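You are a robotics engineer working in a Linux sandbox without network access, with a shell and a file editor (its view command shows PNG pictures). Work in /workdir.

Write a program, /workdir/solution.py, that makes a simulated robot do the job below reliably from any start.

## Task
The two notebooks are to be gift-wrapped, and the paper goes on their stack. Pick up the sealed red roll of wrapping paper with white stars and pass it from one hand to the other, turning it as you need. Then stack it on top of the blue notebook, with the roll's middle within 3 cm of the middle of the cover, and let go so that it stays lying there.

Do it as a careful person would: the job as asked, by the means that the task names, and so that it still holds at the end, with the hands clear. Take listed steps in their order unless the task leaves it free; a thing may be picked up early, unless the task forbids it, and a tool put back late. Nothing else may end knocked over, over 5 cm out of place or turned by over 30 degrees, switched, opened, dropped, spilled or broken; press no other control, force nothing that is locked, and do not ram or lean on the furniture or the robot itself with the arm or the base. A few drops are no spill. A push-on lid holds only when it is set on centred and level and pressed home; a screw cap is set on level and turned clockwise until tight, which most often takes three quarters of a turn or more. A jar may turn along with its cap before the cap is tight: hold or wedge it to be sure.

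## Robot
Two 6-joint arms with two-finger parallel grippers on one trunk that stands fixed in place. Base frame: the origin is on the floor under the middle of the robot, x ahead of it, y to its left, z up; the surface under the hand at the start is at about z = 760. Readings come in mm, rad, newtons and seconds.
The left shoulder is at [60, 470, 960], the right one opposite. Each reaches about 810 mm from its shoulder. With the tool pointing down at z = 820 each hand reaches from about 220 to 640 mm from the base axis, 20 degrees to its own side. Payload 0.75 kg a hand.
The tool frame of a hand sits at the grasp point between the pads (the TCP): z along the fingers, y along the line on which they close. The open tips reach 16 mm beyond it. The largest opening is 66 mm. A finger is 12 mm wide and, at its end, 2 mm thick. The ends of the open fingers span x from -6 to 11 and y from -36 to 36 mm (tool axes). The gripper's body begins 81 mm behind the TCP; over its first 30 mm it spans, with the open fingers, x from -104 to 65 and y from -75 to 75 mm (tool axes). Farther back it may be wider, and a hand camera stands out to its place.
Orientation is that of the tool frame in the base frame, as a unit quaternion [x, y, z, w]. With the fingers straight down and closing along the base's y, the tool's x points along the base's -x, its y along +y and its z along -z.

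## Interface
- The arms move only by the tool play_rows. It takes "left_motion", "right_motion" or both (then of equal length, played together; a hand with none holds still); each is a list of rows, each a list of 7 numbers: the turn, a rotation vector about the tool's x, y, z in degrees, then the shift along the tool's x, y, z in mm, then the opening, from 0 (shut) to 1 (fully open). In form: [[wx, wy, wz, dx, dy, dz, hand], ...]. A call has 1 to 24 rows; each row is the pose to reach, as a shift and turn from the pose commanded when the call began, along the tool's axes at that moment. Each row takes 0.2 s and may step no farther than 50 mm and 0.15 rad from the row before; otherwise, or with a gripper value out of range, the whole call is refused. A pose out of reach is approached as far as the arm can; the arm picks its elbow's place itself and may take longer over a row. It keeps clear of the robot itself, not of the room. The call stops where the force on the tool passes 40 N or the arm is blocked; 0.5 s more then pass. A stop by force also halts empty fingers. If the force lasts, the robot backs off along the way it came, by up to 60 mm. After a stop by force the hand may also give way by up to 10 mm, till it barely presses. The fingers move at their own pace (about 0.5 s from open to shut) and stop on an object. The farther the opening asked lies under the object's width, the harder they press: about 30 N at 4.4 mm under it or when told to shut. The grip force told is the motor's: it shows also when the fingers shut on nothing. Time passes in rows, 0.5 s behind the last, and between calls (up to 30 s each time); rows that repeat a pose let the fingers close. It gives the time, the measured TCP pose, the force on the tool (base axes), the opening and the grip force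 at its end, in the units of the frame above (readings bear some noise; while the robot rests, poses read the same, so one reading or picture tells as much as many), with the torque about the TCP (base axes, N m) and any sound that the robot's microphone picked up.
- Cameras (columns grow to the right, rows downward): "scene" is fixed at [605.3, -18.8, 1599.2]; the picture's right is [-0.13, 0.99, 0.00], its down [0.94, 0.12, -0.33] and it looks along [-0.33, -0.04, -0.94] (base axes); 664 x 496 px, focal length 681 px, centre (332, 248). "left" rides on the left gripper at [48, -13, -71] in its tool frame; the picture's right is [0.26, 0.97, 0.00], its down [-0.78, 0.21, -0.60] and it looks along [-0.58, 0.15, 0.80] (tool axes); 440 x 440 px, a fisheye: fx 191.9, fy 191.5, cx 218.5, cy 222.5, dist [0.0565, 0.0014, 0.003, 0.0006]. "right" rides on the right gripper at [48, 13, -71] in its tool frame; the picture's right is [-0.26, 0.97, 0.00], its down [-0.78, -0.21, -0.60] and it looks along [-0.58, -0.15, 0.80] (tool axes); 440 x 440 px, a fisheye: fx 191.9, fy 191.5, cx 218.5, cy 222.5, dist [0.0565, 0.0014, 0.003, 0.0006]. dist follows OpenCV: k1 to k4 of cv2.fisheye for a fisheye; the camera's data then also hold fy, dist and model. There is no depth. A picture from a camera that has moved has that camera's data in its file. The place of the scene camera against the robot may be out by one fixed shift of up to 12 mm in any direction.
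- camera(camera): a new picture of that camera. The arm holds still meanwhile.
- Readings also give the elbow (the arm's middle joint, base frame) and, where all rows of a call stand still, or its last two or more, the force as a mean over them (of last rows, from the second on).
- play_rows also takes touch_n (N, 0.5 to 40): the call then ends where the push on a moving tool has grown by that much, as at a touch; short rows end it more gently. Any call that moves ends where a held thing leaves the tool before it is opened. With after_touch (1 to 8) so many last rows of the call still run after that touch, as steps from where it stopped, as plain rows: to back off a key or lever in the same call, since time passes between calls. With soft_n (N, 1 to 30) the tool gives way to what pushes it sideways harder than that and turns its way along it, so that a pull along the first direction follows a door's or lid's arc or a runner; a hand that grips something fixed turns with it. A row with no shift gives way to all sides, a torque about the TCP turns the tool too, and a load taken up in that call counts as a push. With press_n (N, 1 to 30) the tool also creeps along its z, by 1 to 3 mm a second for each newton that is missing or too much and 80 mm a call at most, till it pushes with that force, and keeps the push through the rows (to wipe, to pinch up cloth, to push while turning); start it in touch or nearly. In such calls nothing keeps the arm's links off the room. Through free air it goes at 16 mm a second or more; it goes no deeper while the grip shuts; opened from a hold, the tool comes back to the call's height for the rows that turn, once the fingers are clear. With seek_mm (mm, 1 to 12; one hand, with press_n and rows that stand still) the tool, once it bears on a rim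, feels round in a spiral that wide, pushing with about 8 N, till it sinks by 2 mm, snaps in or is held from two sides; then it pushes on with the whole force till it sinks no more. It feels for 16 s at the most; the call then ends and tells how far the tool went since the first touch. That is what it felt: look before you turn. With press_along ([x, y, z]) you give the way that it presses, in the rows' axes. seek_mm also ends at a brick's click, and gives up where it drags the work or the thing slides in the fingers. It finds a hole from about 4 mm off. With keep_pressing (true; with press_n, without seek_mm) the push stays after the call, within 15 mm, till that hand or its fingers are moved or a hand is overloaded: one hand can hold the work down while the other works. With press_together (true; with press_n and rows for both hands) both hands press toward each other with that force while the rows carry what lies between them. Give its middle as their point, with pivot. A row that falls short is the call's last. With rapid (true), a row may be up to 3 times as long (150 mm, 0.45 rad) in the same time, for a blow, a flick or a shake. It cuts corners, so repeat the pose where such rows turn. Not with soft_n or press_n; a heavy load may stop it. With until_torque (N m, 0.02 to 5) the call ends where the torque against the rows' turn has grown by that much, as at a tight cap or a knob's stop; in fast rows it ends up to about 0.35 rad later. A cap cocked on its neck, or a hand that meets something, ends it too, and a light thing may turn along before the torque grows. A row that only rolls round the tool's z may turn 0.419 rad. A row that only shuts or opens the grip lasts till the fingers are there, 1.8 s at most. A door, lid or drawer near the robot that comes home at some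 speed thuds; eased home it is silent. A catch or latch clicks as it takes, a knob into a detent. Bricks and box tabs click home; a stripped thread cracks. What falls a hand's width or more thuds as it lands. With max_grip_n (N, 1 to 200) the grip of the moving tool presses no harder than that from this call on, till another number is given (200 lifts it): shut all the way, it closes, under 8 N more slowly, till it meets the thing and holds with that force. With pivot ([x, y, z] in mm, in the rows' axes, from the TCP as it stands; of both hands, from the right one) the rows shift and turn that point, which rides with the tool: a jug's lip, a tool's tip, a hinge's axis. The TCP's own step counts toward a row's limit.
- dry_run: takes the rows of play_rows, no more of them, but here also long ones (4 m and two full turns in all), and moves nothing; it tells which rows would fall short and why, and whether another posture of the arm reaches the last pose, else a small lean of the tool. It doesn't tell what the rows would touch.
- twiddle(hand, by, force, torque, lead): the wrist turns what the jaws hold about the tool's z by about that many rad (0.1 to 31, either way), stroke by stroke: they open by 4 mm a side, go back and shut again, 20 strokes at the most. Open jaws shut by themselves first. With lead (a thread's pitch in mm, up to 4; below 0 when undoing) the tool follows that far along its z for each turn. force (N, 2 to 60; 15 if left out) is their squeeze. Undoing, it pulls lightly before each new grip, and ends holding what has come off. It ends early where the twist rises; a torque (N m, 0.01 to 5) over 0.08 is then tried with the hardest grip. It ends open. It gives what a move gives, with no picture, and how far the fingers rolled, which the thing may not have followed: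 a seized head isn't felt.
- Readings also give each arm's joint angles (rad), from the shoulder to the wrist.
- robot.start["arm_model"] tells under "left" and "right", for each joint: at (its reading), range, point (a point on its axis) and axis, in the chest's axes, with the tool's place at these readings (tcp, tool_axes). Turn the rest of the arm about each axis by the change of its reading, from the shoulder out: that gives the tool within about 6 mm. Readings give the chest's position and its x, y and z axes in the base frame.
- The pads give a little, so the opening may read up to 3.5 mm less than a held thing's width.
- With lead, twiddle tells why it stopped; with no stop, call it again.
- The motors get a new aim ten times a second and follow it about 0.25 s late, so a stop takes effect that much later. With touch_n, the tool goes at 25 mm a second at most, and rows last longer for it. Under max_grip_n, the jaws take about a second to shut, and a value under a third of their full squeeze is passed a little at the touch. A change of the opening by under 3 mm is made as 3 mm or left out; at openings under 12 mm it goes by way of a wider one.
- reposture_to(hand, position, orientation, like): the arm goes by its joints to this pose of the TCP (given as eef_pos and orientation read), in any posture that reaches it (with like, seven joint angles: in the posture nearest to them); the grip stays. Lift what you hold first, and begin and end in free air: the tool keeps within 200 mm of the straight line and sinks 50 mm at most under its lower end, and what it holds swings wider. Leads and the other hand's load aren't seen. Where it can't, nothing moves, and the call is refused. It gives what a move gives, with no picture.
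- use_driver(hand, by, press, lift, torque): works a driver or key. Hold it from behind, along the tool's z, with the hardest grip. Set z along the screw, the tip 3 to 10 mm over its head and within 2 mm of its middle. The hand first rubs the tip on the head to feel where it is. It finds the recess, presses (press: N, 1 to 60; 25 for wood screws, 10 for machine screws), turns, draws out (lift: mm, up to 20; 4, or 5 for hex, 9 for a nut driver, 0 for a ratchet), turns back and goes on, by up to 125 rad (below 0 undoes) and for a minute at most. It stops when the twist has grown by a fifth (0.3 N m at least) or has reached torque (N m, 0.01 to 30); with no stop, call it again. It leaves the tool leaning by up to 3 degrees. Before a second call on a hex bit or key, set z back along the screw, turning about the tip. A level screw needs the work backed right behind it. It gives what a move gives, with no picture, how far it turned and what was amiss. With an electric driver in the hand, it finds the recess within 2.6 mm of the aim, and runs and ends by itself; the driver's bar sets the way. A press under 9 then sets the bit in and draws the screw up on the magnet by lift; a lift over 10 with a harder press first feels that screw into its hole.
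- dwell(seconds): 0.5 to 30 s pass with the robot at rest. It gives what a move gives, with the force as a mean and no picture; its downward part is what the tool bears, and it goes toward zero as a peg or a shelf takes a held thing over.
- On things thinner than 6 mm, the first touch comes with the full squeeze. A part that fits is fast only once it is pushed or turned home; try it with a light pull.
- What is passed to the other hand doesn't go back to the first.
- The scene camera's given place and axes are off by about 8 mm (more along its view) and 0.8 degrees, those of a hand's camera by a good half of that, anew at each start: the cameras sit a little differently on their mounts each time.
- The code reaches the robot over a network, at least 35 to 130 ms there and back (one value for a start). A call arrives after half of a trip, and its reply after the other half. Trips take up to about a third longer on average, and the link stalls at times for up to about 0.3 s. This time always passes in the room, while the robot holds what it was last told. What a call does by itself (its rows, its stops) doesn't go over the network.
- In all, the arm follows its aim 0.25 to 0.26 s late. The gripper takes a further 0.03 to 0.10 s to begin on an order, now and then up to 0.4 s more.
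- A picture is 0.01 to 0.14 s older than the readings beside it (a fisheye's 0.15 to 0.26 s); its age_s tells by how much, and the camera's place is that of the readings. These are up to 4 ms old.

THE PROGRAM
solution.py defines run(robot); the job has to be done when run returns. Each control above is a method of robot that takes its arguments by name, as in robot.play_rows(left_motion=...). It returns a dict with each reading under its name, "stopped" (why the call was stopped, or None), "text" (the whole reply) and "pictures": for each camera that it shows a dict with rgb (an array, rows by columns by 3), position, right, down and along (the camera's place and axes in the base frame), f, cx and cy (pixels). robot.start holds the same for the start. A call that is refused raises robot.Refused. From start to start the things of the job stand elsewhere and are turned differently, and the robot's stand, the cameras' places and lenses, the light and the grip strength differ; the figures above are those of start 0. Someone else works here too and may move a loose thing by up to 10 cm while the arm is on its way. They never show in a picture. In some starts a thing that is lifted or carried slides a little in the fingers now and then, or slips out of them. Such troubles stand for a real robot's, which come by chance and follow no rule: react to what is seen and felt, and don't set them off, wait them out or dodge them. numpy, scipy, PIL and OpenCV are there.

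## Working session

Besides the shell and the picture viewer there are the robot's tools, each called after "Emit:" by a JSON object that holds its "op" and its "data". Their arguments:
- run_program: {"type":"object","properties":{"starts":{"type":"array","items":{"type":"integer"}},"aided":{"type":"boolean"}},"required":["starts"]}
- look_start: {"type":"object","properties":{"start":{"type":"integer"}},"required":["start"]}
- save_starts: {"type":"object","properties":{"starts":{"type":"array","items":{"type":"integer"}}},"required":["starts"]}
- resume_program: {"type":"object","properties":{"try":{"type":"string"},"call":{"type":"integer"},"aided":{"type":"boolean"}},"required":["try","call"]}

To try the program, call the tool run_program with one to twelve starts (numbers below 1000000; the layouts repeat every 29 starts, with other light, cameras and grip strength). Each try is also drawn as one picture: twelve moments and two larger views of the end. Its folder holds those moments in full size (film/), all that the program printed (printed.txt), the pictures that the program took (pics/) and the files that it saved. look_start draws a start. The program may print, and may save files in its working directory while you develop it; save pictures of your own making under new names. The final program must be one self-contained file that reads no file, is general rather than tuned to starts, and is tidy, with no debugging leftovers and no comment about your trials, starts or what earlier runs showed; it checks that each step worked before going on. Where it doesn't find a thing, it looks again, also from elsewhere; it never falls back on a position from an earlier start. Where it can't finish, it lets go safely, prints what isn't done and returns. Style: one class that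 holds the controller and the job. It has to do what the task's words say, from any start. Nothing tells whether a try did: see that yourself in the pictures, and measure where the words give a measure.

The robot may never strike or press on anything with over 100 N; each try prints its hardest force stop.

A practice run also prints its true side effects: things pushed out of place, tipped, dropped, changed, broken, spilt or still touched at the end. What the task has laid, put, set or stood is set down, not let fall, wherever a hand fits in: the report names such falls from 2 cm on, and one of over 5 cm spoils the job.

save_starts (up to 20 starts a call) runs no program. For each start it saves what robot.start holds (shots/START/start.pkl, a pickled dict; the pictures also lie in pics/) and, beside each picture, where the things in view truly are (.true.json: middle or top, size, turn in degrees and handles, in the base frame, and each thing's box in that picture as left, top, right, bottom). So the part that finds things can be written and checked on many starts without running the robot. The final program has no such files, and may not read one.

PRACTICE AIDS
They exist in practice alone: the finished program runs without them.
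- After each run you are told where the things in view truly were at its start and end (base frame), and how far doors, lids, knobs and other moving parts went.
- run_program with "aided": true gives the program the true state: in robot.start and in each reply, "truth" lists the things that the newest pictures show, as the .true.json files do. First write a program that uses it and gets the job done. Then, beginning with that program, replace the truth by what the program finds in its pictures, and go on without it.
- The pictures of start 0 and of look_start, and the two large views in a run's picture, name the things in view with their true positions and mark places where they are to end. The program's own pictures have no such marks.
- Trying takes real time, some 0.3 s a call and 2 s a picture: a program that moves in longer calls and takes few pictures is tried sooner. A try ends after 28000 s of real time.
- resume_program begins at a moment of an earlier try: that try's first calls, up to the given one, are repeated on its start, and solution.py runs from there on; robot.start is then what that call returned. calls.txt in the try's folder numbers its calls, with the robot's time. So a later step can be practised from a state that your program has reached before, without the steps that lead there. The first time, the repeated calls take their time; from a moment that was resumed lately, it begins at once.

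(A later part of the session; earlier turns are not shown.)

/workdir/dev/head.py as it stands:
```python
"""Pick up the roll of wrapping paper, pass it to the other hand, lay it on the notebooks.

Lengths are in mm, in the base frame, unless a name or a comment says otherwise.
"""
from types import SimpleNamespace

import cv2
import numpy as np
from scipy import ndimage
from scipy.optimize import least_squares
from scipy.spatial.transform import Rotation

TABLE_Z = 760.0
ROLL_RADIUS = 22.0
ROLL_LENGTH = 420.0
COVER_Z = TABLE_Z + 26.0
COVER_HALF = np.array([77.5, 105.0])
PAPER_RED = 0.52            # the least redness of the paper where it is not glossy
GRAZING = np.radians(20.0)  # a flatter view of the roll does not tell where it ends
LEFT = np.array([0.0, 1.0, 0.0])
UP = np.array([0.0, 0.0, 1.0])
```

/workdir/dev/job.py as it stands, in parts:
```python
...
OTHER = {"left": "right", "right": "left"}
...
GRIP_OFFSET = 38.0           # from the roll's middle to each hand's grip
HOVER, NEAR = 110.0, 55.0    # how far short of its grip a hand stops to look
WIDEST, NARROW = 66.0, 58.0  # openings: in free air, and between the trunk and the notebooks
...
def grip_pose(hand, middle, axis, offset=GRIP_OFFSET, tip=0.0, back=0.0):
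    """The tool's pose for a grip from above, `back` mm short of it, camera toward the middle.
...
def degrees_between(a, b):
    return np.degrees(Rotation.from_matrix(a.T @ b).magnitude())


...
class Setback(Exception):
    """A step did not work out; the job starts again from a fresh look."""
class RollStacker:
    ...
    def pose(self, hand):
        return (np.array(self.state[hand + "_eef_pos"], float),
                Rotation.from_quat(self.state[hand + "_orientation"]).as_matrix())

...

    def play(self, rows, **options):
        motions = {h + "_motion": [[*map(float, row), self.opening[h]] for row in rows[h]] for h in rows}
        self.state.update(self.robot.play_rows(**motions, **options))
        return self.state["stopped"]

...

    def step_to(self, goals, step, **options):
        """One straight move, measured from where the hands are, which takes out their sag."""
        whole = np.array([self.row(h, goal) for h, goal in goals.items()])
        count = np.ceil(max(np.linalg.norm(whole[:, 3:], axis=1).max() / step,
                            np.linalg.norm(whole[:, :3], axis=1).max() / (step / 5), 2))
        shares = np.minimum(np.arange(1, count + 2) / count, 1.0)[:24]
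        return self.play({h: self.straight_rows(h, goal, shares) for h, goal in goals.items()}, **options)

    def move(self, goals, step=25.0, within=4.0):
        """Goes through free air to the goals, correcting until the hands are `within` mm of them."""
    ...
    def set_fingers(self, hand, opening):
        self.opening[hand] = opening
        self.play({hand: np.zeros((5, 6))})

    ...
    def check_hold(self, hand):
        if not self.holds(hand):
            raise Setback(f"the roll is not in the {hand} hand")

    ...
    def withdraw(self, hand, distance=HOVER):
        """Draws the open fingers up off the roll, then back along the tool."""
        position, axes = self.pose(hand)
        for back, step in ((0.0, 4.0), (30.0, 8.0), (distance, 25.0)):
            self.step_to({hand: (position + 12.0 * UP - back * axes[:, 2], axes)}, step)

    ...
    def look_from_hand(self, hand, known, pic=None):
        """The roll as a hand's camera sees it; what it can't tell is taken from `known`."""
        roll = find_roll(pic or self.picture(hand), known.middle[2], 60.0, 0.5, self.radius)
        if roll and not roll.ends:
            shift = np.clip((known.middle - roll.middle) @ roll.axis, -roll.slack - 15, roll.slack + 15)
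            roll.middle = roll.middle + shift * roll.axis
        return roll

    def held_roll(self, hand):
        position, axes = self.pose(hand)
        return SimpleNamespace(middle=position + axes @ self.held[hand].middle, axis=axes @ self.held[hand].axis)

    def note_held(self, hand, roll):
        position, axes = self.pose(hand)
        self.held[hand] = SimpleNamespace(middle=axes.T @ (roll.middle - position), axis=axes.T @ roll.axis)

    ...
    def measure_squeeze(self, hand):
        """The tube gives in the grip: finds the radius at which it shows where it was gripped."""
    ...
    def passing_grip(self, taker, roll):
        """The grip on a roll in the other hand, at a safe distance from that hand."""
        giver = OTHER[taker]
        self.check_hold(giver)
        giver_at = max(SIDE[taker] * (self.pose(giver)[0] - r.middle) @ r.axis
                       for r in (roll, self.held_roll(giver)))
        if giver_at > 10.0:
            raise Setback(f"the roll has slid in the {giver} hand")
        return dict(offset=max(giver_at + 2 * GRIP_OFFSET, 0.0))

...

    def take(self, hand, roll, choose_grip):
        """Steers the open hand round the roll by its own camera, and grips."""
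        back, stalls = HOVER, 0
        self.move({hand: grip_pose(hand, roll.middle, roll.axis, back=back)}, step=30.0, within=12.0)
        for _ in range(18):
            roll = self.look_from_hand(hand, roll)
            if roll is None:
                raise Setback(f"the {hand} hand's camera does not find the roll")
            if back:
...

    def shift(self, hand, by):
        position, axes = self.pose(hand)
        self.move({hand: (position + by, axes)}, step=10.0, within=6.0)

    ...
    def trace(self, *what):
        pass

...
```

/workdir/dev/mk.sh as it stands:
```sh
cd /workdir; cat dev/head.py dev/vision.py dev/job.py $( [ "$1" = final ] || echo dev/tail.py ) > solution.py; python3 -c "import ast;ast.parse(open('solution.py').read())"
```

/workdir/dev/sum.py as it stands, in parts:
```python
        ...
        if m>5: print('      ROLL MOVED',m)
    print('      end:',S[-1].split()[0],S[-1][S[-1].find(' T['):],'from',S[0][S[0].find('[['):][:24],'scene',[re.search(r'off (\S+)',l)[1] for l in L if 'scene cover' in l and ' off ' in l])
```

```bash
cd /workdir && python3 dev/sum.py 012 | cut -c1-230; grep -B14 -m1 RECOVER runs/012_start2/dev.txt | grep -v miss | cut -c1-200;  grep -B14 -m1 RECOVER runs/012_start7/dev.txt | grep -v miss | cut -c1-200
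```

```text
012_start2 takes 18 [] 13.9:r o35 y3 z4 l25 w37 F32 | 85.5:l o-39 y4 z2 l25 w33 F33
      27.0 play left 11 [-7.4 0.4 68.6] ['touch_n'] -> [322.7 64.9 874.7] F [-0.7 -0.5 -3.5] w 66.0 0.1 stopped in row 2 (left hand): the force on the tool changed by as much as was asked; the c 
      29.1 play left 10 [-1.2 -0.7 50.2] ['touch_n'] -> [321.8 57.3 856.7] F [ 2.1 -4.7 -2.1] w 66.0 0.2 stopped in row 6 (left hand): the force on the tool changed by as much as was asked; the c 
      31.0 RECOVER something is in the way of the left hand's fingers
      80.3 play left 10 [-8.5 -0.8 67.9] ['touch_n'] -> [321.5 60.6 856.3] F [ 0.3 -0.3 -3.8] w 66.0 0.0 stopped in row 5 (left hand): the force on the tool changed by as much as was asked; the c 
      end: 132.4  T[511 146 808] y-85 t0 [[499.0, 149.0, 779.0], [500.0, 148.0, 766.0]] from [[500.0, 148.0, 779.0],  scene ['228.8', '2.2', '8.3']
012_start7 takes 25 [] 42.3:r o36 y-2 z3 l25 w37 F30 | 118.2:l o-43 y3 z3 l25 w32 F32 | 132.7:l o-43 y3 z-3 l25 w32 F32
      13.1 play right 11 [ 4.7 -0.3 55. ] ['touch_n'] -> [303.8 46.8 833.5] F [ 5. 9. -2.1] w 58.0 0.1 stopped in row 3 (right hand): the force on the tool changed by as much as was asked; the 
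      14.4 play right 10 [ 1.8 0.8 48. ] ['touch_n'] -> [304.4 49.5 833.4] F [ 4.8 9.9 -1.5] w 58.0 0.0 stopped in row 3 (right hand): the force on the tool changed by as much as was asked; the 
      16.9 RECOVER something is in the way of the right hand's fingers
      36.3 play right 10 [ 3.7 4.5 50.8] ['touch_n'] -> [301.8 48.9 832.3] F [ 7.4 12.1 -2.6] w 58.0 0.1 stopped in row 2 (right hand): the force on the tool changed by as much as was asked; the 
      57.2 play left 11 [-5.3 0.5 66.4] ['touch_n'] -> [301. 59. 860.1] F [-1.3 -0.1 -5.1] w 66.0 0.1 stopped in row 3 (left hand): the force on the tool changed by as much as was asked; the c 
      58.6 play left 9 [ 0.4 2.3 47.5] ['touch_n'] -> [301.6 57.4 858.5] F [ 0.6 -0.2 -3.7] w 66.0 0.1 stopped in row 3 (left hand): the force on the tool changed by as much as was asked; the c 
      61.1 RECOVER something is in the way of the left hand's fingers
      112.3 play left 10 [-3.5 1. 64.7] ['touch_n'] -> [296. 58.4 848.2] F [ 0.6 -3.5 -3.6] w 66.0 0.1 stopped in row 4 (left hand): the force on the tool changed by as much as was asked; the c 
      end: 159.9  T[453  63 808] y-88 t0 [[450.0, 57.0, 779.0], [450.0, 57.0, 766.0]] from [[450.0, 57.0, 779.0], [ scene ['167.9', '3.9', '3.6']
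012_start14 takes 6 [] 14.3:r o37 y3 z2 l25 w36 F31 | 28.0:l o-36 y2 z2 l25 w33 F32
      end: 62.6  T[441 163 808] y-96 t30 [[450.0, 165.0, 779.0], [450.0, 165.0, 766.0]] from [[450.0, 165.0, 779.0],  scene ['206.3', '2.6', '4.7']
012_start16 takes 8 [] 20.7:r o40 y-4 z1 l25 w36 F32 | 37.0:l o-37 y0 z2 l24 w36 F33
      end: 74.0  T[497  45 808] y-89 t0 [[500.0, 45.0, 779.0], [500.0, 45.0, 766.0]] from [[500.0, 45.0, 779.0], [ scene ['186.4', '4.4', '4.6']
012_start29 takes 8 [] 13.8:r o37 y-1 z4 l25 w37 F30 | 33.0:l o-37 y0 z3 l25 w36 F33
      26.9 play left 10 [ 3.2 -3.6 51.4] ['touch_n'] -> [301. 63.3 868.6] F [ 6.9 -10. -2.9] w 65.9 0.1 stopped in row 4 (left hand): the force on the tool changed by as much as was asked; the c 
      end: 71.0  T[461 -17 808] y-89 t0 [[461.0, -20.0, 779.0], [461.0, -20.0, 766.0]] from [[461.0, -20.0, 779.0],  scene ['161.1', '2.8', '3.9']
012_start30 takes 9 [] 15.9:r o35 y1 z6 l25 w37 F26 | 35.0:l o-40 y-1 z3 l25 w36 F26
      end: 86.4  T[453 116 808] y-86 t0 [[450.0, 114.0, 779.0], [450.0, 114.0, 766.0]] from [[450.0, 114.0, 779.0],  scene ['231.7', '10.9', '1.5', '1.5']
012_start32 takes 7 [] 14.5:r o35 y5 z5 l25 w37 F29 | 29.7:l o-48 y-0 z2 l25 w36 F31
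      end: 66.2  T[449 135 808] y-88 t0 [[450.0, 136.0, 779.0], [450.0, 136.0, 766.0]] from [[450.0, 136.0, 779.0],  scene ['248.2', '2.8', '2.5']
012_start33 takes 7 [] 16.2:l o-35 y-2 z4 l25 w38 F20 | 36.1:r o41 y-4 z5 l25 w34 F21 | 51.1:r o41 y-3 z2 l27 w35 F21
      end: 77.5  T[442 -22 808] y-87 t0 [[443.0, -20.0, 779.0], [443.0, -20.0, 766.0]] from [[443.0, -20.0, 779.0],  scene ['132.8', '1.9', '2.1']
012_start34 takes 9 ['6'] 17.9:r o37 y-3 z3 l25 w37 F32 | 32.0:l o-37 y-2 z2 l25 w36 F33
      12.1 play right 10 [-18.5 -2.9 64.4] ['touch_n'] -> [234.4 -5.1 834. ] F [-4.2 -6.8 -4. ] w 58.0 0.0 stopped in row 2 (right hand): the force on the tool changed by as much as was asked; the 
      end: 67.1  T[369  26 808] y-87 t0 [[372.0, 30.0, 779.0], [372.0, 30.0, 766.0]] from [[372.0, 30.0, 779.0], [ scene ['105.1', '5.7', '5.0']
012_start38 takes 8 ['18', '18', '18'] 16.6:r o36 y-0 z8 l26 w38 F24 | 32.5:l o-49 y1 z0 l23 w36 F25
      end: 68.5  T[408  30 808] y-86 t30 [[410.0, 30.0, 779.0], [410.0, 30.0, 766.0]] from [[410.0, 30.0, 779.0], [ scene ['157.4', '4.6', '3.3']
012_start40 takes 13 ['18', '12', '18', '12', '6', '6'] 24.1:l o-40 y2 z4 l24 w37 F25 | 42.8:r o40 y-2 z2 l25 w36 F27
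      20.7 play left 11 [-7.4 -1.2 67.2] ['touch_n'] -> [229.6 -1.7 795.5] F [ 2.5 -5.4 -4.1] w 58.1 0.0 stopped in row 11 (left hand): the force on the tool changed by as much as was asked; the 
      37.7 play right 10 [ 5.9 4.4 52. ] ['touch_n'] -> [256.8 -50.6 832.4] F [ 0.2 0.4 -1.6] w 65.9 0.0 stopped in row 10 (right hand): the force on the tool changed by as much as was asked; the 
      end: 81.0  T[390 -64 808] y-88 t0 [[382.0, -70.0, 779.0], [382.0, -70.0, 766.0]] from [[382.0, -70.0, 779.0],  scene ['138.6', '9.2', '2.1', '9.7']
012_start42 takes 9 [] 19.6:r o36 y-0 z2 l25 w37 F31 | 39.6:l o-40 y4 z3 l25 w36 F33
      13.5 play right 10 [ 6.6 1.7 51.2] ['touch_n'] -> [291.5 77.6 825.8] F [ 7.5 16.2 -2.5] w 58.1 0.1 stopped in row 2 (right hand): the force on the tool changed by as much as was asked; the 
      end: 78.8  T[459  99 808] y-89 t0 [[450.0, 99.0, 779.0], [450.0, 99.0, 766.0]] from [[450.0, 99.0, 779.0], [ scene ['195.5', '4.8', '7.2']
23.9   take left 55.0 err [ -4.4  -5.3 -51.9   1.2] roll [320.1   8.  820.4] [-2.5  3.7] 1 T[333   1 845] y-88 t1
25.2       play left 3 [ 16.    1.8 -20.1] [] -> [322.8  68.8 877.6] F [-0.6  1.2 -8. ] w 66.0 0.0  
25.2   take left 55.0 err [ -0.8   1.2 -54.2   0.3] roll [321.2   7.7 821.7] [-2.7  3.8] 1 T[333   1 845] y-88 t1
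27.0       play left 11 [-7.4  0.4 68.6] ['touch_n'] -> [322.7  64.9 874.7] F [-0.7 -0.5 -3.5] w 66.0 0.1 stopped in row 2 (left hand): the force on the tool changed by as much as was asked; the c 
27.0   take left 0.0 err [  1.1   0.6 -50.2   0.6] roll [321.    7.  821.8] [-2.3  3.9] 1 T[333   1 846] y-88 t1
29.1       play left 10 [-1.2 -0.7 50.2] ['touch_n'] -> [321.8  57.3 856.7] F [ 2.1 -4.7 -2.1] w 66.0 0.2 stopped in row 6 (left hand): the force on the tool changed by as much as was asked; the c 
29.1   take left 0.0 err [  1.4  -0.8 -29.7   0.2] roll [318.7   7.1 822.9] [-2.6  3.6] 0 T[333   1 846] y-88 t1
31.0       play left 6 [-1.4  0.8 29.7] [] -> [323.4  50.7 835.5] F [-8.6 12.3  2.3] w 66.0 0.1  
31.0   take left 0.0 err [-0.9 -4.4 -6.2  0.4] roll [316.8   7.1 824.4] [-2.8  3.6] 0 T[333   1 845] y-88 t1
31.0 RECOVER something is in the way of the left hand's fingers
10.6       play right 4 [-11.2   7.1  58.7] [] -> [304.   48.5 847.3] F [ -8.3 -12.2   2.8] w 58.0 0.1  
11.8       play right 3 [-9.9 -2.6  6.4] [] -> [304.2  45.8 842.1] F [2.6 3.3 5.6] w 58.0 0.2  
11.8   take right 55.0 err [  1.1  -0.  -56.7   0.8] roll [304.5 108.5 789.3] [-0.2  1.8] 1 T[306 103 782] y-90 t0
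13.1       play right 11 [ 4.7 -0.3 55. ] ['touch_n'] -> [303.8  46.8 833.5] F [ 5.   9.  -2.1] w 58.0 0.1 stopped in row 3 (right hand): the force on the tool changed by as much as was asked; the  
13.1   take right 0.0 err [ -1.7  -0.8 -48.    0.3] roll [304.9 108.1 789.9] [-0.2  2. ] 1 T[306 103 782] y-90 t0
14.4       play right 10 [ 1.8  0.8 48. ] ['touch_n'] -> [304.4  49.5 833.4] F [ 4.8  9.9 -1.5] w 58.0 0.0 stopped in row 3 (right hand): the force on the tool changed by as much as was asked; the  
14.4   take right 0.0 err [  0.7  -0.  -46.7   0.4] roll [304.7 108.1 789.8] [-0.3  1.9] 1 T[306 103 782] y-90 t0
16.9       play right 9 [-0.8 -0.  46.7] [] -> [305.   65.7 798.7] F [ -8.7 -16.4   5.3] w 58.0 0.0  
16.9   take right 0.0 err [-0.5  0.1 -8.8  0.2] roll [305.1 108.1 789.3] [-0.3  1.8] 0 T[306 103 782] y-90 t0
16.9 RECOVER something is in the way of the right hand's fingers
```

```bash
cd /workdir && python3 - <<'EOF'
s=open('dev/job.py').read()
def rep(a,b,n=1):
    global s
    assert s.count(a)==n,(a,s.count(a))
    s=s.replace(a,b)
def between(a,b,new):
    global s
    i=s.index(a); j=s.index(b,i)
    s=s[:i]+new+s[j:]
rep("HOVER, NEAR = 110.0, 55.0    # how far short of its grip a hand stops to look","HOVER, NEAR, CLOSE = 110.0, 55.0, 26.0  # how far short of its grip a hand stops to look")
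between("    def take(self","    def shift(self",'''    def approach(self, hand, roll, choose_grip):
        """Steers the open hand round the roll by its own camera; returns the roll as last seen."""
        back, last_depth = HOVER, -HOVER
        self.move({hand: grip_pose(hand, roll.middle, roll.axis, back=back)}, step=30.0, within=12.0)
        for looks in range(20):
            roll = self.look_from_hand(hand, roll)
            if roll is None:
                raise Setback(f"the {hand} hand's camera does not find the roll")
            if OTHER[hand] in self.held:
                self.check_hold(OTHER[hand])
            if back >= NEAR:
                style = choose_grip(roll)
            goal = grip_pose(hand, roll.middle, roll.axis, **style)
            position, axes = self.pose(hand)
            along, across, depth = goal[1].T @ (position - goal[0])
            skew = degrees_between(axes, goal[1])
            self.trace(hand, back, roll, along, across, depth, skew)
            ease = np.clip(looks / 8, 1.0, 1.8)
            if np.hypot(along, across) > 25 or skew > 10 or (back < NEAR and abs(across) > 13):
                if back < HOVER:
                    self.withdraw(hand, HOVER - back)
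                back = HOVER
            elif back == HOVER:
                back = NEAR
            elif back == NEAR:
                back = CLOSE if abs(across) < 3.5 * ease and abs(along) < 10 and skew < 4 * ease else NEAR
            elif back == CLOSE:
                back = 0.0 if abs(across) < 5.0 * ease else CLOSE
            elif abs(across) < 3.5 * ease and abs(depth) < 2.5 * ease and abs(along) < 8 * ease:
                return roll
            elif depth < min(-8.0, 0.6 * last_depth):
                self.finger_room += 8.0
                raise Setback(f"something is in the way of the {hand} hand's fingers")
            last_depth = depth
            goal = grip_pose(hand, roll.middle, roll.axis, back=back, **style)
            if back >= NEAR:
                self.move({hand: goal}, step=20.0, within=4.0)
            else:
                self.step_to({hand: goal}, 6.0)
        raise Setback(f"the {hand} hand did not get lined up with the roll")

    def take(self, hand, roll, choose_grip):
        roll = self.approach(hand, roll, choose_grip)
        self.set_fingers(hand, 0.0)
        self.check_hold(hand)
        self.gripped, self.laid = True, False
        self.note_held(hand, roll)
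        self.measure_squeeze(hand)
        self.held_slope = self.held_roll(hand).axis[2]

''')
rep('''        giver = OTHER[taker]
        self.check_hold(giver)
''','''        giver = OTHER[taker]
''')
rep("def play(self, rows, **options):","def play(self, rows):")
rep("self.robot.play_rows(**motions, **options)","self.robot.play_rows(**motions)")
rep("def step_to(self, goals, step, **options):","def step_to(self, goals, step):")
rep("for h, goal in goals.items()}, **options)","for h, goal in goals.items()})")
open('dev/job.py','w').write(s)
EOF
sh dev/mk.sh; sed -i "s/S\[-1\]\[S\[-1\].find(' T\['):\],'from',S\[0\]\[S\[0\].find('\[\['):\]\[:24\],//" dev/sum.py; tail -2 dev/sum.py
```

```text
        if m>5: print('      ROLL MOVED',m)
    print('      end:',S[-1].split()[0],'scene',[re.search(r'off (\S+)',l)[1] for l in L if 'scene cover' in l and ' off ' in l])
```

Emit:
{"op": "run_program", "data": {"starts": [58,60,61,63,65,67,69,71,72,74], "aided": false}}

```text
start 58: the program ran to its end; ended at 68 s after 59 calls; force stops 0; side effects: none; picture: runs/013_start58/film.png
truly, at the start (base frame, mm): sealed wrapping paper roll middle [301.0, -141.0, 782.0], turned -90.0 degrees; notebook middle [461.0, -20.0, 779.0], turned 0.0 degrees; notebook middle [461.0, -20.0, 766.0], turned 0.0 degrees; bonbon charm middle [564.0, -210.0, 763.0], turned -117.0 degrees; striped card middle [675.0, -396.0, 760.0], its own corners [[525.0, -286.0, 760.0], [523.0, -500.0, 760.0], [820.0, -504.0, 760.0], [822.0, -289.0, 760.0]], 100% lying open; punch ram middle [760.0, 270.0, 793.0], slid to -0.0 (shut 0.0, open 10.0); punch lever middle [774.0, 270.0, 809.0], turned to -0.0 degrees (shut 0.0, open 12.0)
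truly, at the end (base frame, mm): sealed wrapping paper roll middle [463.0, -20.0, 808.0], turned -90.0 degrees; notebook middle [461.0, -20.0, 779.0], turned 0.0 degrees; bonbon charm middle [564.0, -210.0, 763.0], turned -117.0 degrees; striped card middle [675.0, -396.0, 760.0], its own corners [[525.0, -286.0, 760.0], [523.0, -500.0, 760.0], [820.0, -504.0, 760.0], [822.0, -289.0, 760.0]], 100% lying open; notebook middle [461.0, -20.0, 766.0], turned 0.0 degrees
truly, parts that move: punch ram slides from 0 (shut) to 10 (open) mm: -0 at the start, -0 to -0 on the way, -0 at the end; punch lever turns from 0 (shut) to 12 (open) degrees: -0 at the start, -0 to -0 on the way, -0 at the end
Done: the roll lies on the notebook, 0 mm from the cover's middle.

start 60: the program ran to its end; ended at 70 s after 62 calls; force stops 0; side effects: none; picture: runs/013_start60/film.png
truly, at the start (base frame, mm): sealed wrapping paper roll middle [328.0, 40.0, 782.0], turned -90.0 degrees; notebook middle [500.0, 148.0, 779.0], turned 0.0 degrees; notebook middle [500.0, 148.0, 766.0], turned 0.0 degrees; bonbon charm middle [604.0, -42.0, 763.0], turned -117.0 degrees; punch ram middle [760.0, 270.0, 793.0], slid to -0.0 (shut 0.0, open 10.0); punch lever middle [774.0, 270.0, 809.0], turned to -0.0 degrees (shut 0.0, open 12.0)
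truly, at the end (base frame, mm): sealed wrapping paper roll middle [503.0, 149.0, 808.0], turned -84.0 degrees; notebook middle [500.0, 148.0, 779.0], turned 0.0 degrees; notebook middle [500.0, 148.0, 766.0], turned 0.0 degrees; striped card middle [675.0, -396.0, 760.0], its own corners [[525.0, -286.0, 760.0], [523.0, -500.0, 760.0], [820.0, -504.0, 760.0], [822.0, -289.0, 760.0]], 100% lying open; ruler middle [714.0, -405.0, 761.0], turned -91.0 degrees
truly, parts that move: punch ram slides from 0 (shut) to 10 (open) mm: -0 at the start, -0 to -0 on the way, -0 at the end; punch lever turns from 0 (shut) to 12 (open) degrees: -0 at the start, -0 to -0 on the way, -0 at the end
Done: the roll lies on the notebook, 3 mm from the cover's middle.

start 61: the program ran to its end; ended at 66 s after 61 calls; force stops 0; side effects: none; picture: runs/013_start61/film.png
truly, at the start (base frame, mm): sealed wrapping paper roll middle [247.0, 8.0, 782.0], turned -90.0 degrees; notebook middle [450.0, 136.0, 779.0], turned 0.0 degrees; notebook middle [450.0, 136.0, 766.0], turned 0.0 degrees; bonbon charm middle [554.0, -54.0, 763.0], turned -117.0 degrees; punch ram middle [710.0, 320.0, 793.0], slid to -0.0 (shut 0.0, open 10.0); punch lever middle [724.0, 320.0, 809.0], turned to -0.0 degrees (shut 0.0, open 12.0)
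truly, at the end (base frame, mm): sealed wrapping paper roll middle [453.0, 134.0, 808.0], turned -89.0 degrees; notebook middle [450.0, 136.0, 779.0], turned 0.0 degrees; notebook middle [450.0, 136.0, 766.0], turned 0.0 degrees; striped card middle [625.0, -345.0, 760.0], its own corners [[475.0, -236.0, 760.0], [473.0, -450.0, 760.0], [770.0, -454.0, 760.0], [772.0, -239.0, 760.0]], 100% lying open; creasing pen middle [560.0, -624.0, 765.0], turned 6.0 degrees; ruler middle [664.0, -355.0, 761.0], turned -91.0 degrees; paper burnisher middle [552.0, -685.0, 763.0], turned -4.0 degrees; bonbon charm middle [554.0, -54.0, 763.0], turned -117.0 degrees; graphite pencil middle [707.0, -313.0, 764.0], turned 106.0 degrees
truly, parts that move: punch ram slides from 0 (shut) to 10 (open) mm: -0 at the start, -0 to -0 on the way, -0 at the end; punch lever turns from 0 (shut) to 12 (open) degrees: -0 at the start, -0 to -0 on the way, -0 at the end
Done: the roll lies on the notebook, 2 mm from the cover's middle.

start 63: the program ran to its end; ended at 70 s after 62 calls; force stops 0; side effects: none; picture: runs/013_start63/film.png
truly, at the start (base frame, mm): sealed wrapping paper roll middle [235.0, 46.0, 782.0], turned -90.0 degrees; notebook middle [372.0, 30.0, 779.0], turned 0.0 degrees; notebook middle [372.0, 30.0, 766.0], turned 0.0 degrees; bonbon charm middle [476.0, -160.0, 763.0], turned -117.0 degrees; striped card middle [625.0, -346.0, 760.0], its own corners [[475.0, -236.0, 760.0], [473.0, -450.0, 760.0], [770.0, -454.0, 760.0], [772.0, -239.0, 760.0]], 100% lying open; ruler middle [664.0, -355.0, 761.0], turned -91.0 degrees; punch ram middle [710.0, 320.0, 793.0], slid to -0.0 (shut 0.0, open 10.0); punch lever middle [724.0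, 320.0, 809.0], turned to -0.0 degrees (shut 0.0, open 12.0)
truly, at the end (base frame, mm): sealed wrapping paper roll middle [372.0, 27.0, 808.0], turned -88.0 degrees; notebook middle [372.0, 30.0, 779.0], turned 0.0 degrees; bonbon charm middle [476.0, -160.0, 763.0], turned -117.0 degrees; striped card middle [625.0, -346.0, 760.0], its own corners [[475.0, -236.0, 760.0], [473.0, -450.0, 760.0], [770.0, -454.0, 760.0], [772.0, -239.0, 760.0]], 100% lying open; notebook middle [372.0, 30.0, 766.0], turned 0.0 degrees; creasing pen middle [560.0, -624.0, 765.0], turned 6.0 degrees; ruler middle [664.0, -355.0, 761.0], turned -91.0 degrees
truly, parts that move: punch ram slides from 0 (shut) to 10 (open) mm: -0 at the start, -0 to -0 on the way, -0 at the end; punch lever turns from 0 (shut) to 12 (open) degrees: -0 at the start, -0 to -0 on the way, -0 at the end
Done: the roll lies on the notebook, 3 mm from the cover's middle.

start 65: the program ran to its end; ended at 77 s after 70 calls; force stops 0; side effects: none; picture: runs/013_start65/film.png
truly, at the start (base frame, mm): sealed wrapping paper roll middle [306.0, 103.0, 782.0], turned -90.0 degrees; notebook middle [450.0, 57.0, 779.0], turned 0.0 degrees; notebook middle [450.0, 57.0, 766.0], turned 0.0 degrees; bonbon charm middle [554.0, -133.0, 763.0], turned -117.0 degrees
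truly, at the end (base frame, mm): sealed wrapping paper roll middle [449.0, 58.0, 808.0], turned -89.0 degrees; notebook middle [450.0, 57.0, 779.0], turned 0.0 degrees; striped card middle [625.0, -446.0, 760.0], its own corners [[475.0, -336.0, 760.0], [473.0, -550.0, 760.0], [770.0, -554.0, 760.0], [772.0, -339.0, 760.0]], 100% lying open; bonbon charm middle [554.0, -133.0, 763.0], turned -117.0 degrees; notebook middle [450.0, 57.0, 766.0], turned 0.0 degrees; ruler middle [664.0, -455.0, 761.0], turned -91.0 degrees; graphite pencil middle [707.0, -413.0, 764.0], turned 106.0 degrees
truly, parts that move: punch ram slides from 0 (shut) to 10 (open) mm: -0 at the start, -0 to -0 on the way, -0 at the end; punch lever turns from 0 (shut) to 12 (open) degrees: -0 at the start, -0 to -0 on the way, -0 at the end
Done: the roll lies on the notebook, 3 mm from the cover's middle.

start 67: the program ran to its end; ended at 339 s after 432 calls; force stops 0; side effects: none; picture: runs/013_start67/film.png
truly, at the start (base frame, mm): sealed wrapping paper roll middle [220.0, 21.0, 782.0], turned -90.0 degrees; notebook middle [410.0, 30.0, 779.0], turned 0.0 degrees; notebook middle [410.0, 30.0, 766.0], turned 0.0 degrees; bonbon charm middle [514.0, -160.0, 763.0], turned -117.0 degrees; punch ram middle [710.0, 320.0, 793.0], slid to -0.0 (shut 0.0, open 10.0); punch lever middle [724.0, 320.0, 809.0], turned to -0.0 degrees (shut 0.0, open 12.0); paper strip middle [720.0, 250.0, 760.0], its own corners [[648.0, 286.0, 760.0], [643.0, 227.0, 760.0], [792.0, 213.0, 760.0], [797.0, 273.0, 760.0]], 100% lying open; circle punch middle [731.0, 320.0, 782.0], turned -90.0 degrees; striped card middle [625.0, -346.0, 760.0], its own corners [[475.0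, -236.0, 760.0], [473.0, -450.0, 760.0], [770.0, -454.0, 760.0], [772.0, -239.0, 760.0]], 100% lying open
truly, at the end (base frame, mm): sealed wrapping paper roll middle [212.0, 32.0, 782.0], turned -90.0 degrees; notebook middle [410.0, 30.0, 779.0], turned 0.0 degrees; bonbon charm middle [514.0, -160.0, 763.0], turned -117.0 degrees; striped card middle [625.0, -346.0, 760.0], its own corners [[475.0, -236.0, 760.0], [473.0, -450.0, 760.0], [770.0, -454.0, 760.0], [772.0, -239.0, 760.0]], 100% lying open; notebook middle [410.0, 30.0, 766.0], turned 0.0 degrees; ruler middle [664.0, -355.0, 761.0], turned -91.0 degrees; punch ram middle [710.0, 320.0, 793.0], slid to -0.0 (shut 0.0, open 10.0); punch lever middle [724.0, 320.0, 809.0], turned to -0.0 degrees (shut 0.0, open 12.0); graphite pencil middle [707.0, -313.0, 764.0], turned 106.0 degrees
truly, parts that move: punch ram slides from 0 (shut) to 10 (open) mm: -0 at the start, -0 to -0 on the way, -0 at the end; punch lever turns from 0 (shut) to 12 (open) degrees: -0 at the start, -0 to -0 on the way, -0 at the end
Looking again: the roll has slid in the right hand.
Looking again: the roll has slid in the right hand.
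Looking again: the roll has slid in the right hand.
Looking again: the roll has slid in the right hand.
Looking again: the roll has slid in the right hand.
Looking again: the right hand's camera does not find the roll.
Looking again: the roll has slid in the right hand.
Looking again: the right hand's camera does not find the roll.
Looking again: the right hand's camera does not find the roll.
Looking again: the right hand can't reach the roll.
Not done: the roll has not been passed to the other hand and has not been laid on the middle of the notebook.

start 69: the program ran to its end; ended at 72 s after 77 calls; force stops 0; side effects: none; picture: runs/013_start69/film.png
truly, at the start (base frame, mm): sealed wrapping paper roll middle [225.0, -37.0, 782.0], turned -90.0 degrees; notebook middle [382.0, -70.0, 779.0], turned 0.0 degrees; bonbon charm middle [486.0, -260.0, 763.0], turned -117.0 degrees; notebook middle [382.0, -70.0, 766.0], turned 0.0 degrees; striped card middle [625.0, -445.0, 760.0], its own corners [[475.0, -336.0, 760.0], [473.0, -550.0, 760.0], [770.0, -554.0, 760.0], [772.0, -339.0, 760.0]], 100% lying open; punch ram middle [710.0, 220.0, 793.0], slid to -0.0 (shut 0.0, open 10.0); punch lever middle [724.0, 220.0, 809.0], turned to -0.0 degrees (shut 0.0, open 12.0); ruler middle [664.0, -455.0, 761.0], turned -91.0 degrees; paper strip middle [720.0, 150.0, 760.0], its own corners [[648.0, 186.0, 760.0], [643.0, 127.0, 760.0], [792.0, 114.0, 760.0], [797.0, 173.0, 760.0]], 100% lying open; graphite pencil middle [707.0, -413.0, 764.0], turned 106.0 degrees; navy pencil middle [778.0, -194.0, 763.0], turned -151.0 degrees; circle punch middle [731.0, 220.0, 782.0], turned -90.0 degrees; coloured pencil middle [789.0, -197.0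, 763.0], turned -151.0 degrees; coloured pencil middle [796.0, -202.0, 763.0], turned -150.0 degrees; coloured pencil middle [804.0, -206.0, 763.0], turned -151.0 degrees; magenta pencil middle [810.0, -211.0, 763.0], turned -150.0 degrees
truly, at the end (base frame, mm): sealed wrapping paper roll middle [387.0, -63.0, 808.0], turned -89.0 degrees; notebook middle [382.0, -70.0, 779.0], turned 0.0 degrees; bonbon charm middle [486.0, -260.0, 763.0], turned -117.0 degrees; notebook middle [382.0, -70.0, 766.0], turned 0.0 degrees; striped card middle [625.0, -445.0, 760.0], its own corners [[475.0, -336.0, 760.0], [473.0, -550.0, 760.0], [770.0, -554.0, 760.0], [772.0, -339.0, 760.0]], 100% lying open; ruler middle [664.0, -455.0, 761.0], turned -91.0 degrees
truly, parts that move: punch ram slides from 0 (shut) to 10 (open) mm: -0 at the start, -0 to -0 on the way, -0 at the end; punch lever turns from 0 (shut) to 12 (open) degrees: -0 at the start, -0 to -0 on the way, -0 at the end
Done: the roll lies on the notebook, 9 mm from the cover's middle.

start 71: the program ran to its end; ended at 72 s after 63 calls; force stops 0; side effects: none; picture: runs/013_start71/film.png
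truly, at the start (base frame, mm): sealed wrapping paper roll middle [292.0, 140.0, 782.0], turned -90.0 degrees; notebook middle [450.0, 99.0, 779.0], turned 0.0 degrees; notebook middle [450.0, 99.0, 766.0], turned 0.0 degrees; bonbon charm middle [554.0, -90.0, 763.0], turned -117.0 degrees; punch ram middle [710.0, 220.0, 793.0], slid to -0.0 (shut 0.0, open 10.0); punch lever middle [724.0, 220.0, 809.0], turned to -0.0 degrees (shut 0.0, open 12.0); circle punch middle [731.0, 220.0, 782.0], turned -90.0 degrees; paper strip middle [720.0, 150.0, 760.0], its own corners [[648.0, 186.0, 760.0], [643.0, 127.0, 760.0], [792.0, 114.0, 760.0], [797.0, 173.0, 760.0]], 100% lying open
truly, at the end (base frame, mm): sealed wrapping paper roll middle [450.0, 96.0, 808.0], turned -88.0 degrees; notebook middle [450.0, 99.0, 779.0], turned 0.0 degrees; notebook middle [450.0, 99.0, 766.0], turned 0.0 degrees; striped card middle [625.0, -445.0, 760.0], its own corners [[475.0, -336.0, 760.0], [473.0, -550.0, 760.0], [770.0, -554.0, 760.0], [772.0, -339.0, 760.0]], 100% lying open; ruler middle [664.0, -455.0, 761.0], turned -91.0 degrees; bonbon charm middle [554.0, -90.0, 763.0], turned -117.0 degrees; graphite pencil middle [707.0, -413.0, 764.0], turned 106.0 degrees
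truly, parts that move: punch ram slides from 0 (shut) to 10 (open) mm: -0 at the start, -0 to -0 on the way, -0 at the end; punch lever turns from 0 (shut) to 12 (open) degrees: -0 at the start, -0 to -0 on the way, -0 at the end
Done: the roll lies on the notebook, 4 mm from the cover's middle.

start 72: the program ran to its end; ended at 64 s after 53 calls; force stops 0; side effects: none; picture: runs/013_start72/film.png
truly, at the start (base frame, mm): sealed wrapping paper roll middle [323.0, 12.0, 782.0], turned -90.0 degrees; notebook middle [450.0, 165.0, 779.0], turned 0.0 degrees; notebook middle [450.0, 165.0, 766.0], turned 0.0 degrees; bonbon charm middle [554.0, -24.0, 763.0], turned -117.0 degrees; punch ram middle [710.0, 320.0, 793.0], slid to -0.0 (shut 0.0, open 10.0); punch lever middle [724.0, 320.0, 809.0], turned to -0.0 degrees (shut 0.0, open 12.0); circle punch middle [731.0, 320.0, 782.0], turned -90.0 degrees; paper strip middle [720.0, 250.0, 760.0], its own corners [[648.0, 286.0, 760.0], [643.0, 227.0, 760.0], [792.0, 214.0, 760.0], [797.0, 273.0, 760.0]], 100% lying open
truly, at the end (base frame, mm): sealed wrapping paper roll middle [450.0, 169.0, 808.0], turned -97.0 degrees; notebook middle [450.0, 165.0, 779.0], turned 0.0 degrees; notebook middle [450.0, 165.0, 766.0], turned 0.0 degrees; striped card middle [625.0, -345.0, 760.0], its own corners [[475.0, -236.0, 760.0], [473.0, -450.0, 760.0], [770.0, -454.0, 760.0], [772.0, -239.0, 760.0]], 100% lying open; ruler middle [664.0, -355.0, 761.0], turned -91.0 degrees; punch ram middle [710.0, 320.0, 793.0], slid to -0.0 (shut 0.0, open 10.0); graphite pencil middle [707.0, -313.0, 764.0], turned 106.0 degrees
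truly, parts that move: punch ram slides from 0 (shut) to 10 (open) mm: -0 at the start, -0 to -0 on the way, -0 at the end; punch lever turns from 0 (shut) to 12 (open) degrees: -0 at the start, -0 to -0 on the way, -0 at the end
Done: the roll lies on the notebook, 5 mm from the cover's middle.

start 74: the program ran to its end; ended at 69 s after 60 calls; force stops 0; side effects: none; picture: runs/013_start74/film.png
truly, at the start (base frame, mm): sealed wrapping paper roll middle [319.0, 103.0, 782.0], turned -90.0 degrees; notebook middle [500.0, 45.0, 779.0], turned 0.0 degrees; notebook middle [500.0, 45.0, 766.0], turned 0.0 degrees; bonbon charm middle [604.0, -145.0, 763.0], turned -117.0 degrees; punch ram middle [760.0, 270.0, 793.0], slid to -0.0 (shut 0.0, open 10.0); punch lever middle [774.0, 270.0, 809.0], turned to -0.0 degrees (shut 0.0, open 12.0); striped card middle [675.0, -396.0, 760.0], its own corners [[525.0, -286.0, 760.0], [523.0, -500.0, 760.0], [820.0, -504.0, 760.0], [822.0, -289.0, 760.0]], 100% lying open; paper strip middle [770.0, 200.0, 760.0], its own corners [[698.0, 236.0, 760.0], [693.0, 177.0, 760.0], [842.0, 163.0, 760.0], [847.0, 223.0, 760.0]], 100% lying open
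truly, at the end (base frame, mm): sealed wrapping paper roll middle [495.0, 42.0, 808.0], turned -88.0 degrees; notebook middle [500.0, 45.0, 779.0], turned 0.0 degrees; striped card middle [675.0, -396.0, 760.0], its own corners [[525.0, -286.0, 760.0], [523.0, -500.0, 760.0], [820.0, -504.0, 760.0], [822.0, -289.0, 760.0]], 100% lying open; bonbon charm middle [604.0, -145.0, 763.0], turned -117.0 degrees; notebook middle [500.0, 45.0, 766.0], turned 0.0 degrees; ruler middle [714.0, -405.0, 761.0], turned -91.0 degrees
truly, parts that move: punch ram slides from 0 (shut) to 10 (open) mm: -0 at the start, -0 to -0 on the way, -0 at the end; punch lever turns from 0 (shut) to 12 (open) degrees: -0 at the start, -0 to -0 on the way, -0 at the end
Done: the roll lies on the notebook, 5 mm from the cover's middle.
```

```bash
cd /workdir && python3 dev/sum.py 013 | grep -v "RECOVER\|end:" | cut -c1-230;  grep -v " miss" runs/013_start67/dev.txt | head -50 | cut -c1-170; python3 dev/ov.py runs/013_start67 | head -12
```

```text
013_start58 takes 8 [] 16.7:l o-36 y-1 z3 l25 w37 F31 | 34.1:r o40 y1 z3 l25 w36 F33
013_start60 takes 8 [] 14.5:r o37 y-2 z3 l25 w36 F31 | 28.3:l o-36 y-3 z3 l25 w36 F33 | 43.3:l o-36 y-3 z1 l29 w36 F33
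013_start61 takes 9 [] 16.1:r o36 y1 z3 l25 w38 F19 | 29.8:l o-43 y-1 z3 l25 w37 F20 | 45.0:l o-43 y-2 z1 l28 w38 F20
013_start63 takes 9 [] 16.2:r o37 y3 z2 l25 w37 F30 | 31.8:l o-34 y5 z0 l25 w36 F30
013_start65 takes 11 [] 19.1:r o37 y1 z3 l25 w37 F31 | 38.0:l o-44 y-0 z0 l25 w36 F33
013_start67 takes 43 ['18', '24', '24', '24', '24', '24', '24', '24', '24', '30', '24', '30', '24', '24', '30', '24', '30', '24', '24', '30', '24', '30', '24', '30', '24', '24', '24', '24', '30', '24'] 18.2:r o36 y-2 z7 l25 w37 F3
013_start69 takes 11 ['18', '12', '18', '12', '12'] 21.6:l o-36 y3 z2 l25 w38 F26 | 37.5:r o38 y4 z2 l25 w36 F28
013_start71 takes 9 [] 19.2:r o36 y3 z4 l25 w37 F26 | 26.8:r o37 y3 z7 l29 w37 F25 | 37.0:l o-38 y6 z1 l25 w36 F26
013_start72 takes 8 [] 15.5:r o38 y-1 z1 l25 w37 F24 | 30.6:l o-39 y1 z2 l25 w36 F26 | 46.2:l o-39 y1 z-1 l25 w37 F26
013_start74 takes 8 [] 17.3:r o36 y4 z2 l25 w37 F30 | 34.2:l o-35 y-1 z3 l25 w36 F34
4.0       play left 17 [ 96.  133.8   5.1] [] -> [309.1 368.1 965. ] F [13.  -0.7  2.7] w 65.9 0.1  
4.0       play right 17 [  17.6 -231.7   61.7] [] -> [ 310.1 -367.8  963.6] F [13.3  1.6  1.1] w 65.9 0.1  
4.0 survey roll [225.8  37.4 781.6] [-0.1  0. ] 1 cover [412.5  38.1 786. ]  []
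7.4       play right 13 [252.2 -83.3 222. ] [] -> [229.  -49.3 872.8] F [ -4.  -12.9   2.4] w 58.0 0.0  
8.6       play right 3 [ 10.3  -2.3 -21.9] [] -> [224.3 -46.6 882.2] F [ 1.2  4.8 -8.1] w 58.0 0.1  
8.6 grip right {'offset': np.float64(38.0), 'tip': 18}
8.6   take right 110.0 err [  9.7 -24.6 -99.4  18.1] roll [219.1  26.  780.7] [-1.8  0.7] 1 
10.6       play right 6 [-19.6  24.4   8.1] [] -> [249.8 -59.9 881.8] F [ -9.5 -10.4   1.9] w 58.0 0.0  
10.6 grip right {'offset': np.float64(38.0), 'tip': 24}
10.6   take right 110.0 err [  -1.9  -11.3 -106.4    5.7] roll [220.9  27.4 783.5] [-2.   0.9] 1 
12.4       play right 4 [ 2.4  5.9 53.1] [] -> [241.6 -35.5 836.7] F [ -6.6 -11.2   4.8] w 58.0 0.1  
12.4 grip right {'offset': np.float64(38.0), 'tip': 24}
12.4   take right 55.0 err [  0.7  -3.1 -55.1   0.1] roll [223.   26.8 782.9] [-2.3  0.9] 1 
14.5       play right 6 [-0.5  3.5 29.1] [] -> [235.8 -22.8 810. ] F [ -5.7 -12.1   4.9] w 58.0 0.0  
14.5   take right 26.0 err [  2.1   1.9 -25.5   0.3] roll [222.9  25.  781.9] [-2.4  0.7] 1 
16.3       play right 6 [-2.2 -1.8 25.5] [] -> [225.9 -12.5 789.5] F [ -6.3 -11.3   5.4] w 58.0 0.0  
16.3   take right 0.0 err [0.5 0.5 0.6 0.5] roll [223.8  24.9 782.8] [-2.5  0.6] 0 
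18.2       play right 5 [0. 0. 0.] [] -> [225.6 -11.2 789.4] F [ -6.3 -10.3   5.5] w 37.4 31.2  
18.2   held right off 35.9 foot [-3.2 -2.   6.9] lean 25.0 w 37.4 31.2 d37.0 roll [222.5  25.  783.8] [-2.8  0.8] 
20.5       play right 7 [ 31.5 -28.6 -58.6] [] -> [223.  -13.1 840.2] F [ -0.3   1.1 -10.6] w 37.4 31.3  
21.7       play right 3 [ 4.2  1.7 -5.5] [] -> [226.1 -11.8 847. ] F [ 3.9  6.3 -8.5] w 37.4 31.0  
21.7   held right off -59.0 foot [-19.7  -0.3  51.4] lean 21.0 w 37.4 31.0 d37.0 roll [200.1 -64.7 792. ] [-3.8  4.8] 
21.7 RECOVER the roll has slid in the right hand
23.0       play right 3 [-14.7   6.3  16.7] [] -> [227.7 -10.9 846.8] F [0.1 0.7 3.3] w 37.4 30.8  
24.2       play right 3 [-0. -2.  2.] [] -> [225.5 -11.8 843.7] F [ -8.8 -14.4   0.6] w 37.4 31.2  
25.3       play right 3 [-4.3  3.   3.4] [] -> [226.7 -10.9 841. ] F [1.4 1.4 3.4] w 37.4 31.5  
26.5       play right 3 [-2.2  0.9  2.2] [] -> [226.1 -12.6 837.4] F [1.7 2.6 4.4] w 37.4 30.8  
27.7       play right 3 [4.8 2.2 0.7] [] -> [226.5 -10.6 834.4] F [ -8.  -12.9   3.1] w 37.4 30.6  
28.8       play right 3 [-7.8  0.1  4.1] [] -> [224.8 -13.3 830.5] F [1.5 3.9 4.1] w 37.4 30.7  
30.0       play right 3 [5.8 3.2 0.7] [] -> [226.5 -11.2 827.9] F [ -9.4 -12.6   2.9] w 37.4 30.7  
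31.1       play right 3 [-7.2 -0.2  4.4] [] -> [226.1 -11.6 825.1] F [1.8 2.3 5. ] w 37.4 30.5  
32.3       play right 3 [3.1 1.1 0.3] [] -> [225.6 -12.5 822.8] F [ -7.9 -12.2   3.2] w 37.4 30.8  
33.5       play right 3 [0.4 2.2 3. ] [] -> [226.9 -11.6 820.5] F [ -5.6 -10.5   3.7] w 37.4 30.8  
34.6       play right 3 [-1.6  0.3  2.6] [] -> [226.5 -11.9 817.6] F [ -6.6 -10.4   3.7] w 37.4 31.1  
35.8       play right 3 [-6.5 -0.3  4.7] [] -> [225.7 -11.6 813.9] F [2.5 2.4 4.4] w 37.4 30.7  
37.0       play right 3 [-1.3  1.4  2.3] [] -> [225.5 -11.7 810.3] F [2.3 2.7 3.3] w 37.4 31.2  
38.1       play right 3 [-1.3  2.4  1.9] [] -> [226.6 -11.8 806.8] F [2.2 3.2 3.7] w 37.4 30.3  
39.3       play right 3 [-1.4  1.2  2.4] [] -> [226.  -12.3 803.7] F [-0.3 -0.7  4.7] w 37.4 31.1  
40.4       play right 3 [4.7 2.4 0.8] [] -> [225.9 -11.4 800.6] F [ -6.8 -10.3   4.5] w 37.4 30.5  
41.6       play right 3 [-1.5  0.2  2.9] [] -> [226.8 -11.2 799.3] F [ -7.4 -12.8   4.6] w 37.4 31.3  
42.8       play right 3 [-7.2 -0.8  4.4] [] -> [225.3 -11.5 795.3] F [1.9 2.3 4.2] w 37.4 30.8  
43.9       play right 3 [ 2.6  4.4 -0.2] [] -> [225.8 -12.3 791.5] F [-6.5 -8.5  3.9] w 37.4 30.1  
45.1       play right 3 [0.7 1.2 2.5] [] -> [227.  -10.4 789.5] F [ -7.9 -11.2   5.5] w 37.4 30.5  
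46.2       play right 3 [-8.1 -1.1  4.1] [] -> [227.1 -10.2 789.3] F [6.4 7.5 7. ] w 37.2 30.6  
47.4       play right 3 [-2.9 -0.2  2.4] [] -> [226.  -10.5 789. ] F [3.2 2.  7.9] w 37.0 29.6  
48.4       play right 2 [ 2.2 -2.2 -4.5] [] -> [225.6 -11.  789.1] F [4.2 6.1 3.5] w 36.8 29.2  
49.5       play right 3 [ 18.1  -3.7 -17.4] [] -> [224.4 -13.2 790.5] F [-3.  -2.  -8.8] w 37.0 29.5  
51.1       play right 5 [-1.2  1.1  0.6] [] -> [226.6 -11.8 791. ] F [ 8.9 13.3 -9.9] w 37.0 29.9  
52.9       play right 5 [0. 0. 0.] [] -> [226.6 -11.  792.6] F [ 9.1 13.6 -8. ] w 58.0 0.0  
54.2       play right 4 [  4.7  -5.9 -10. ] [] -> [225.3 -12.3 802.9] F [ 3.6  7.6 -9.7] w 58.0 0.6  
0 scene 4.0 ['survey', 'survey', 'run']
1 right 8.6 ['look_from_hand', 'approach', 'take']
2 right 10.6 ['look_from_hand', 'approach', 'take']
3 right 12.4 ['look_from_hand', 'approach', 'take']
4 right 14.5 ['look_from_hand', 'approach', 'take']
5 right 16.3 ['look_from_hand', 'approach', 'take']
6 right 18.2 ['measure_squeeze', 'take', 'pick_up']
7 right 21.7 ['look_from_hand', 'look_at_held', 'look_at_held']
8 scene 60.3 ['survey', 'survey', 'run']
9 right 63.8 ['look_from_hand', 'approach', 'take']
10 right 66.4 ['look_from_hand', 'approach', 'take']
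11 right 68.1 ['look_from_hand', 'approach', 'take']
```

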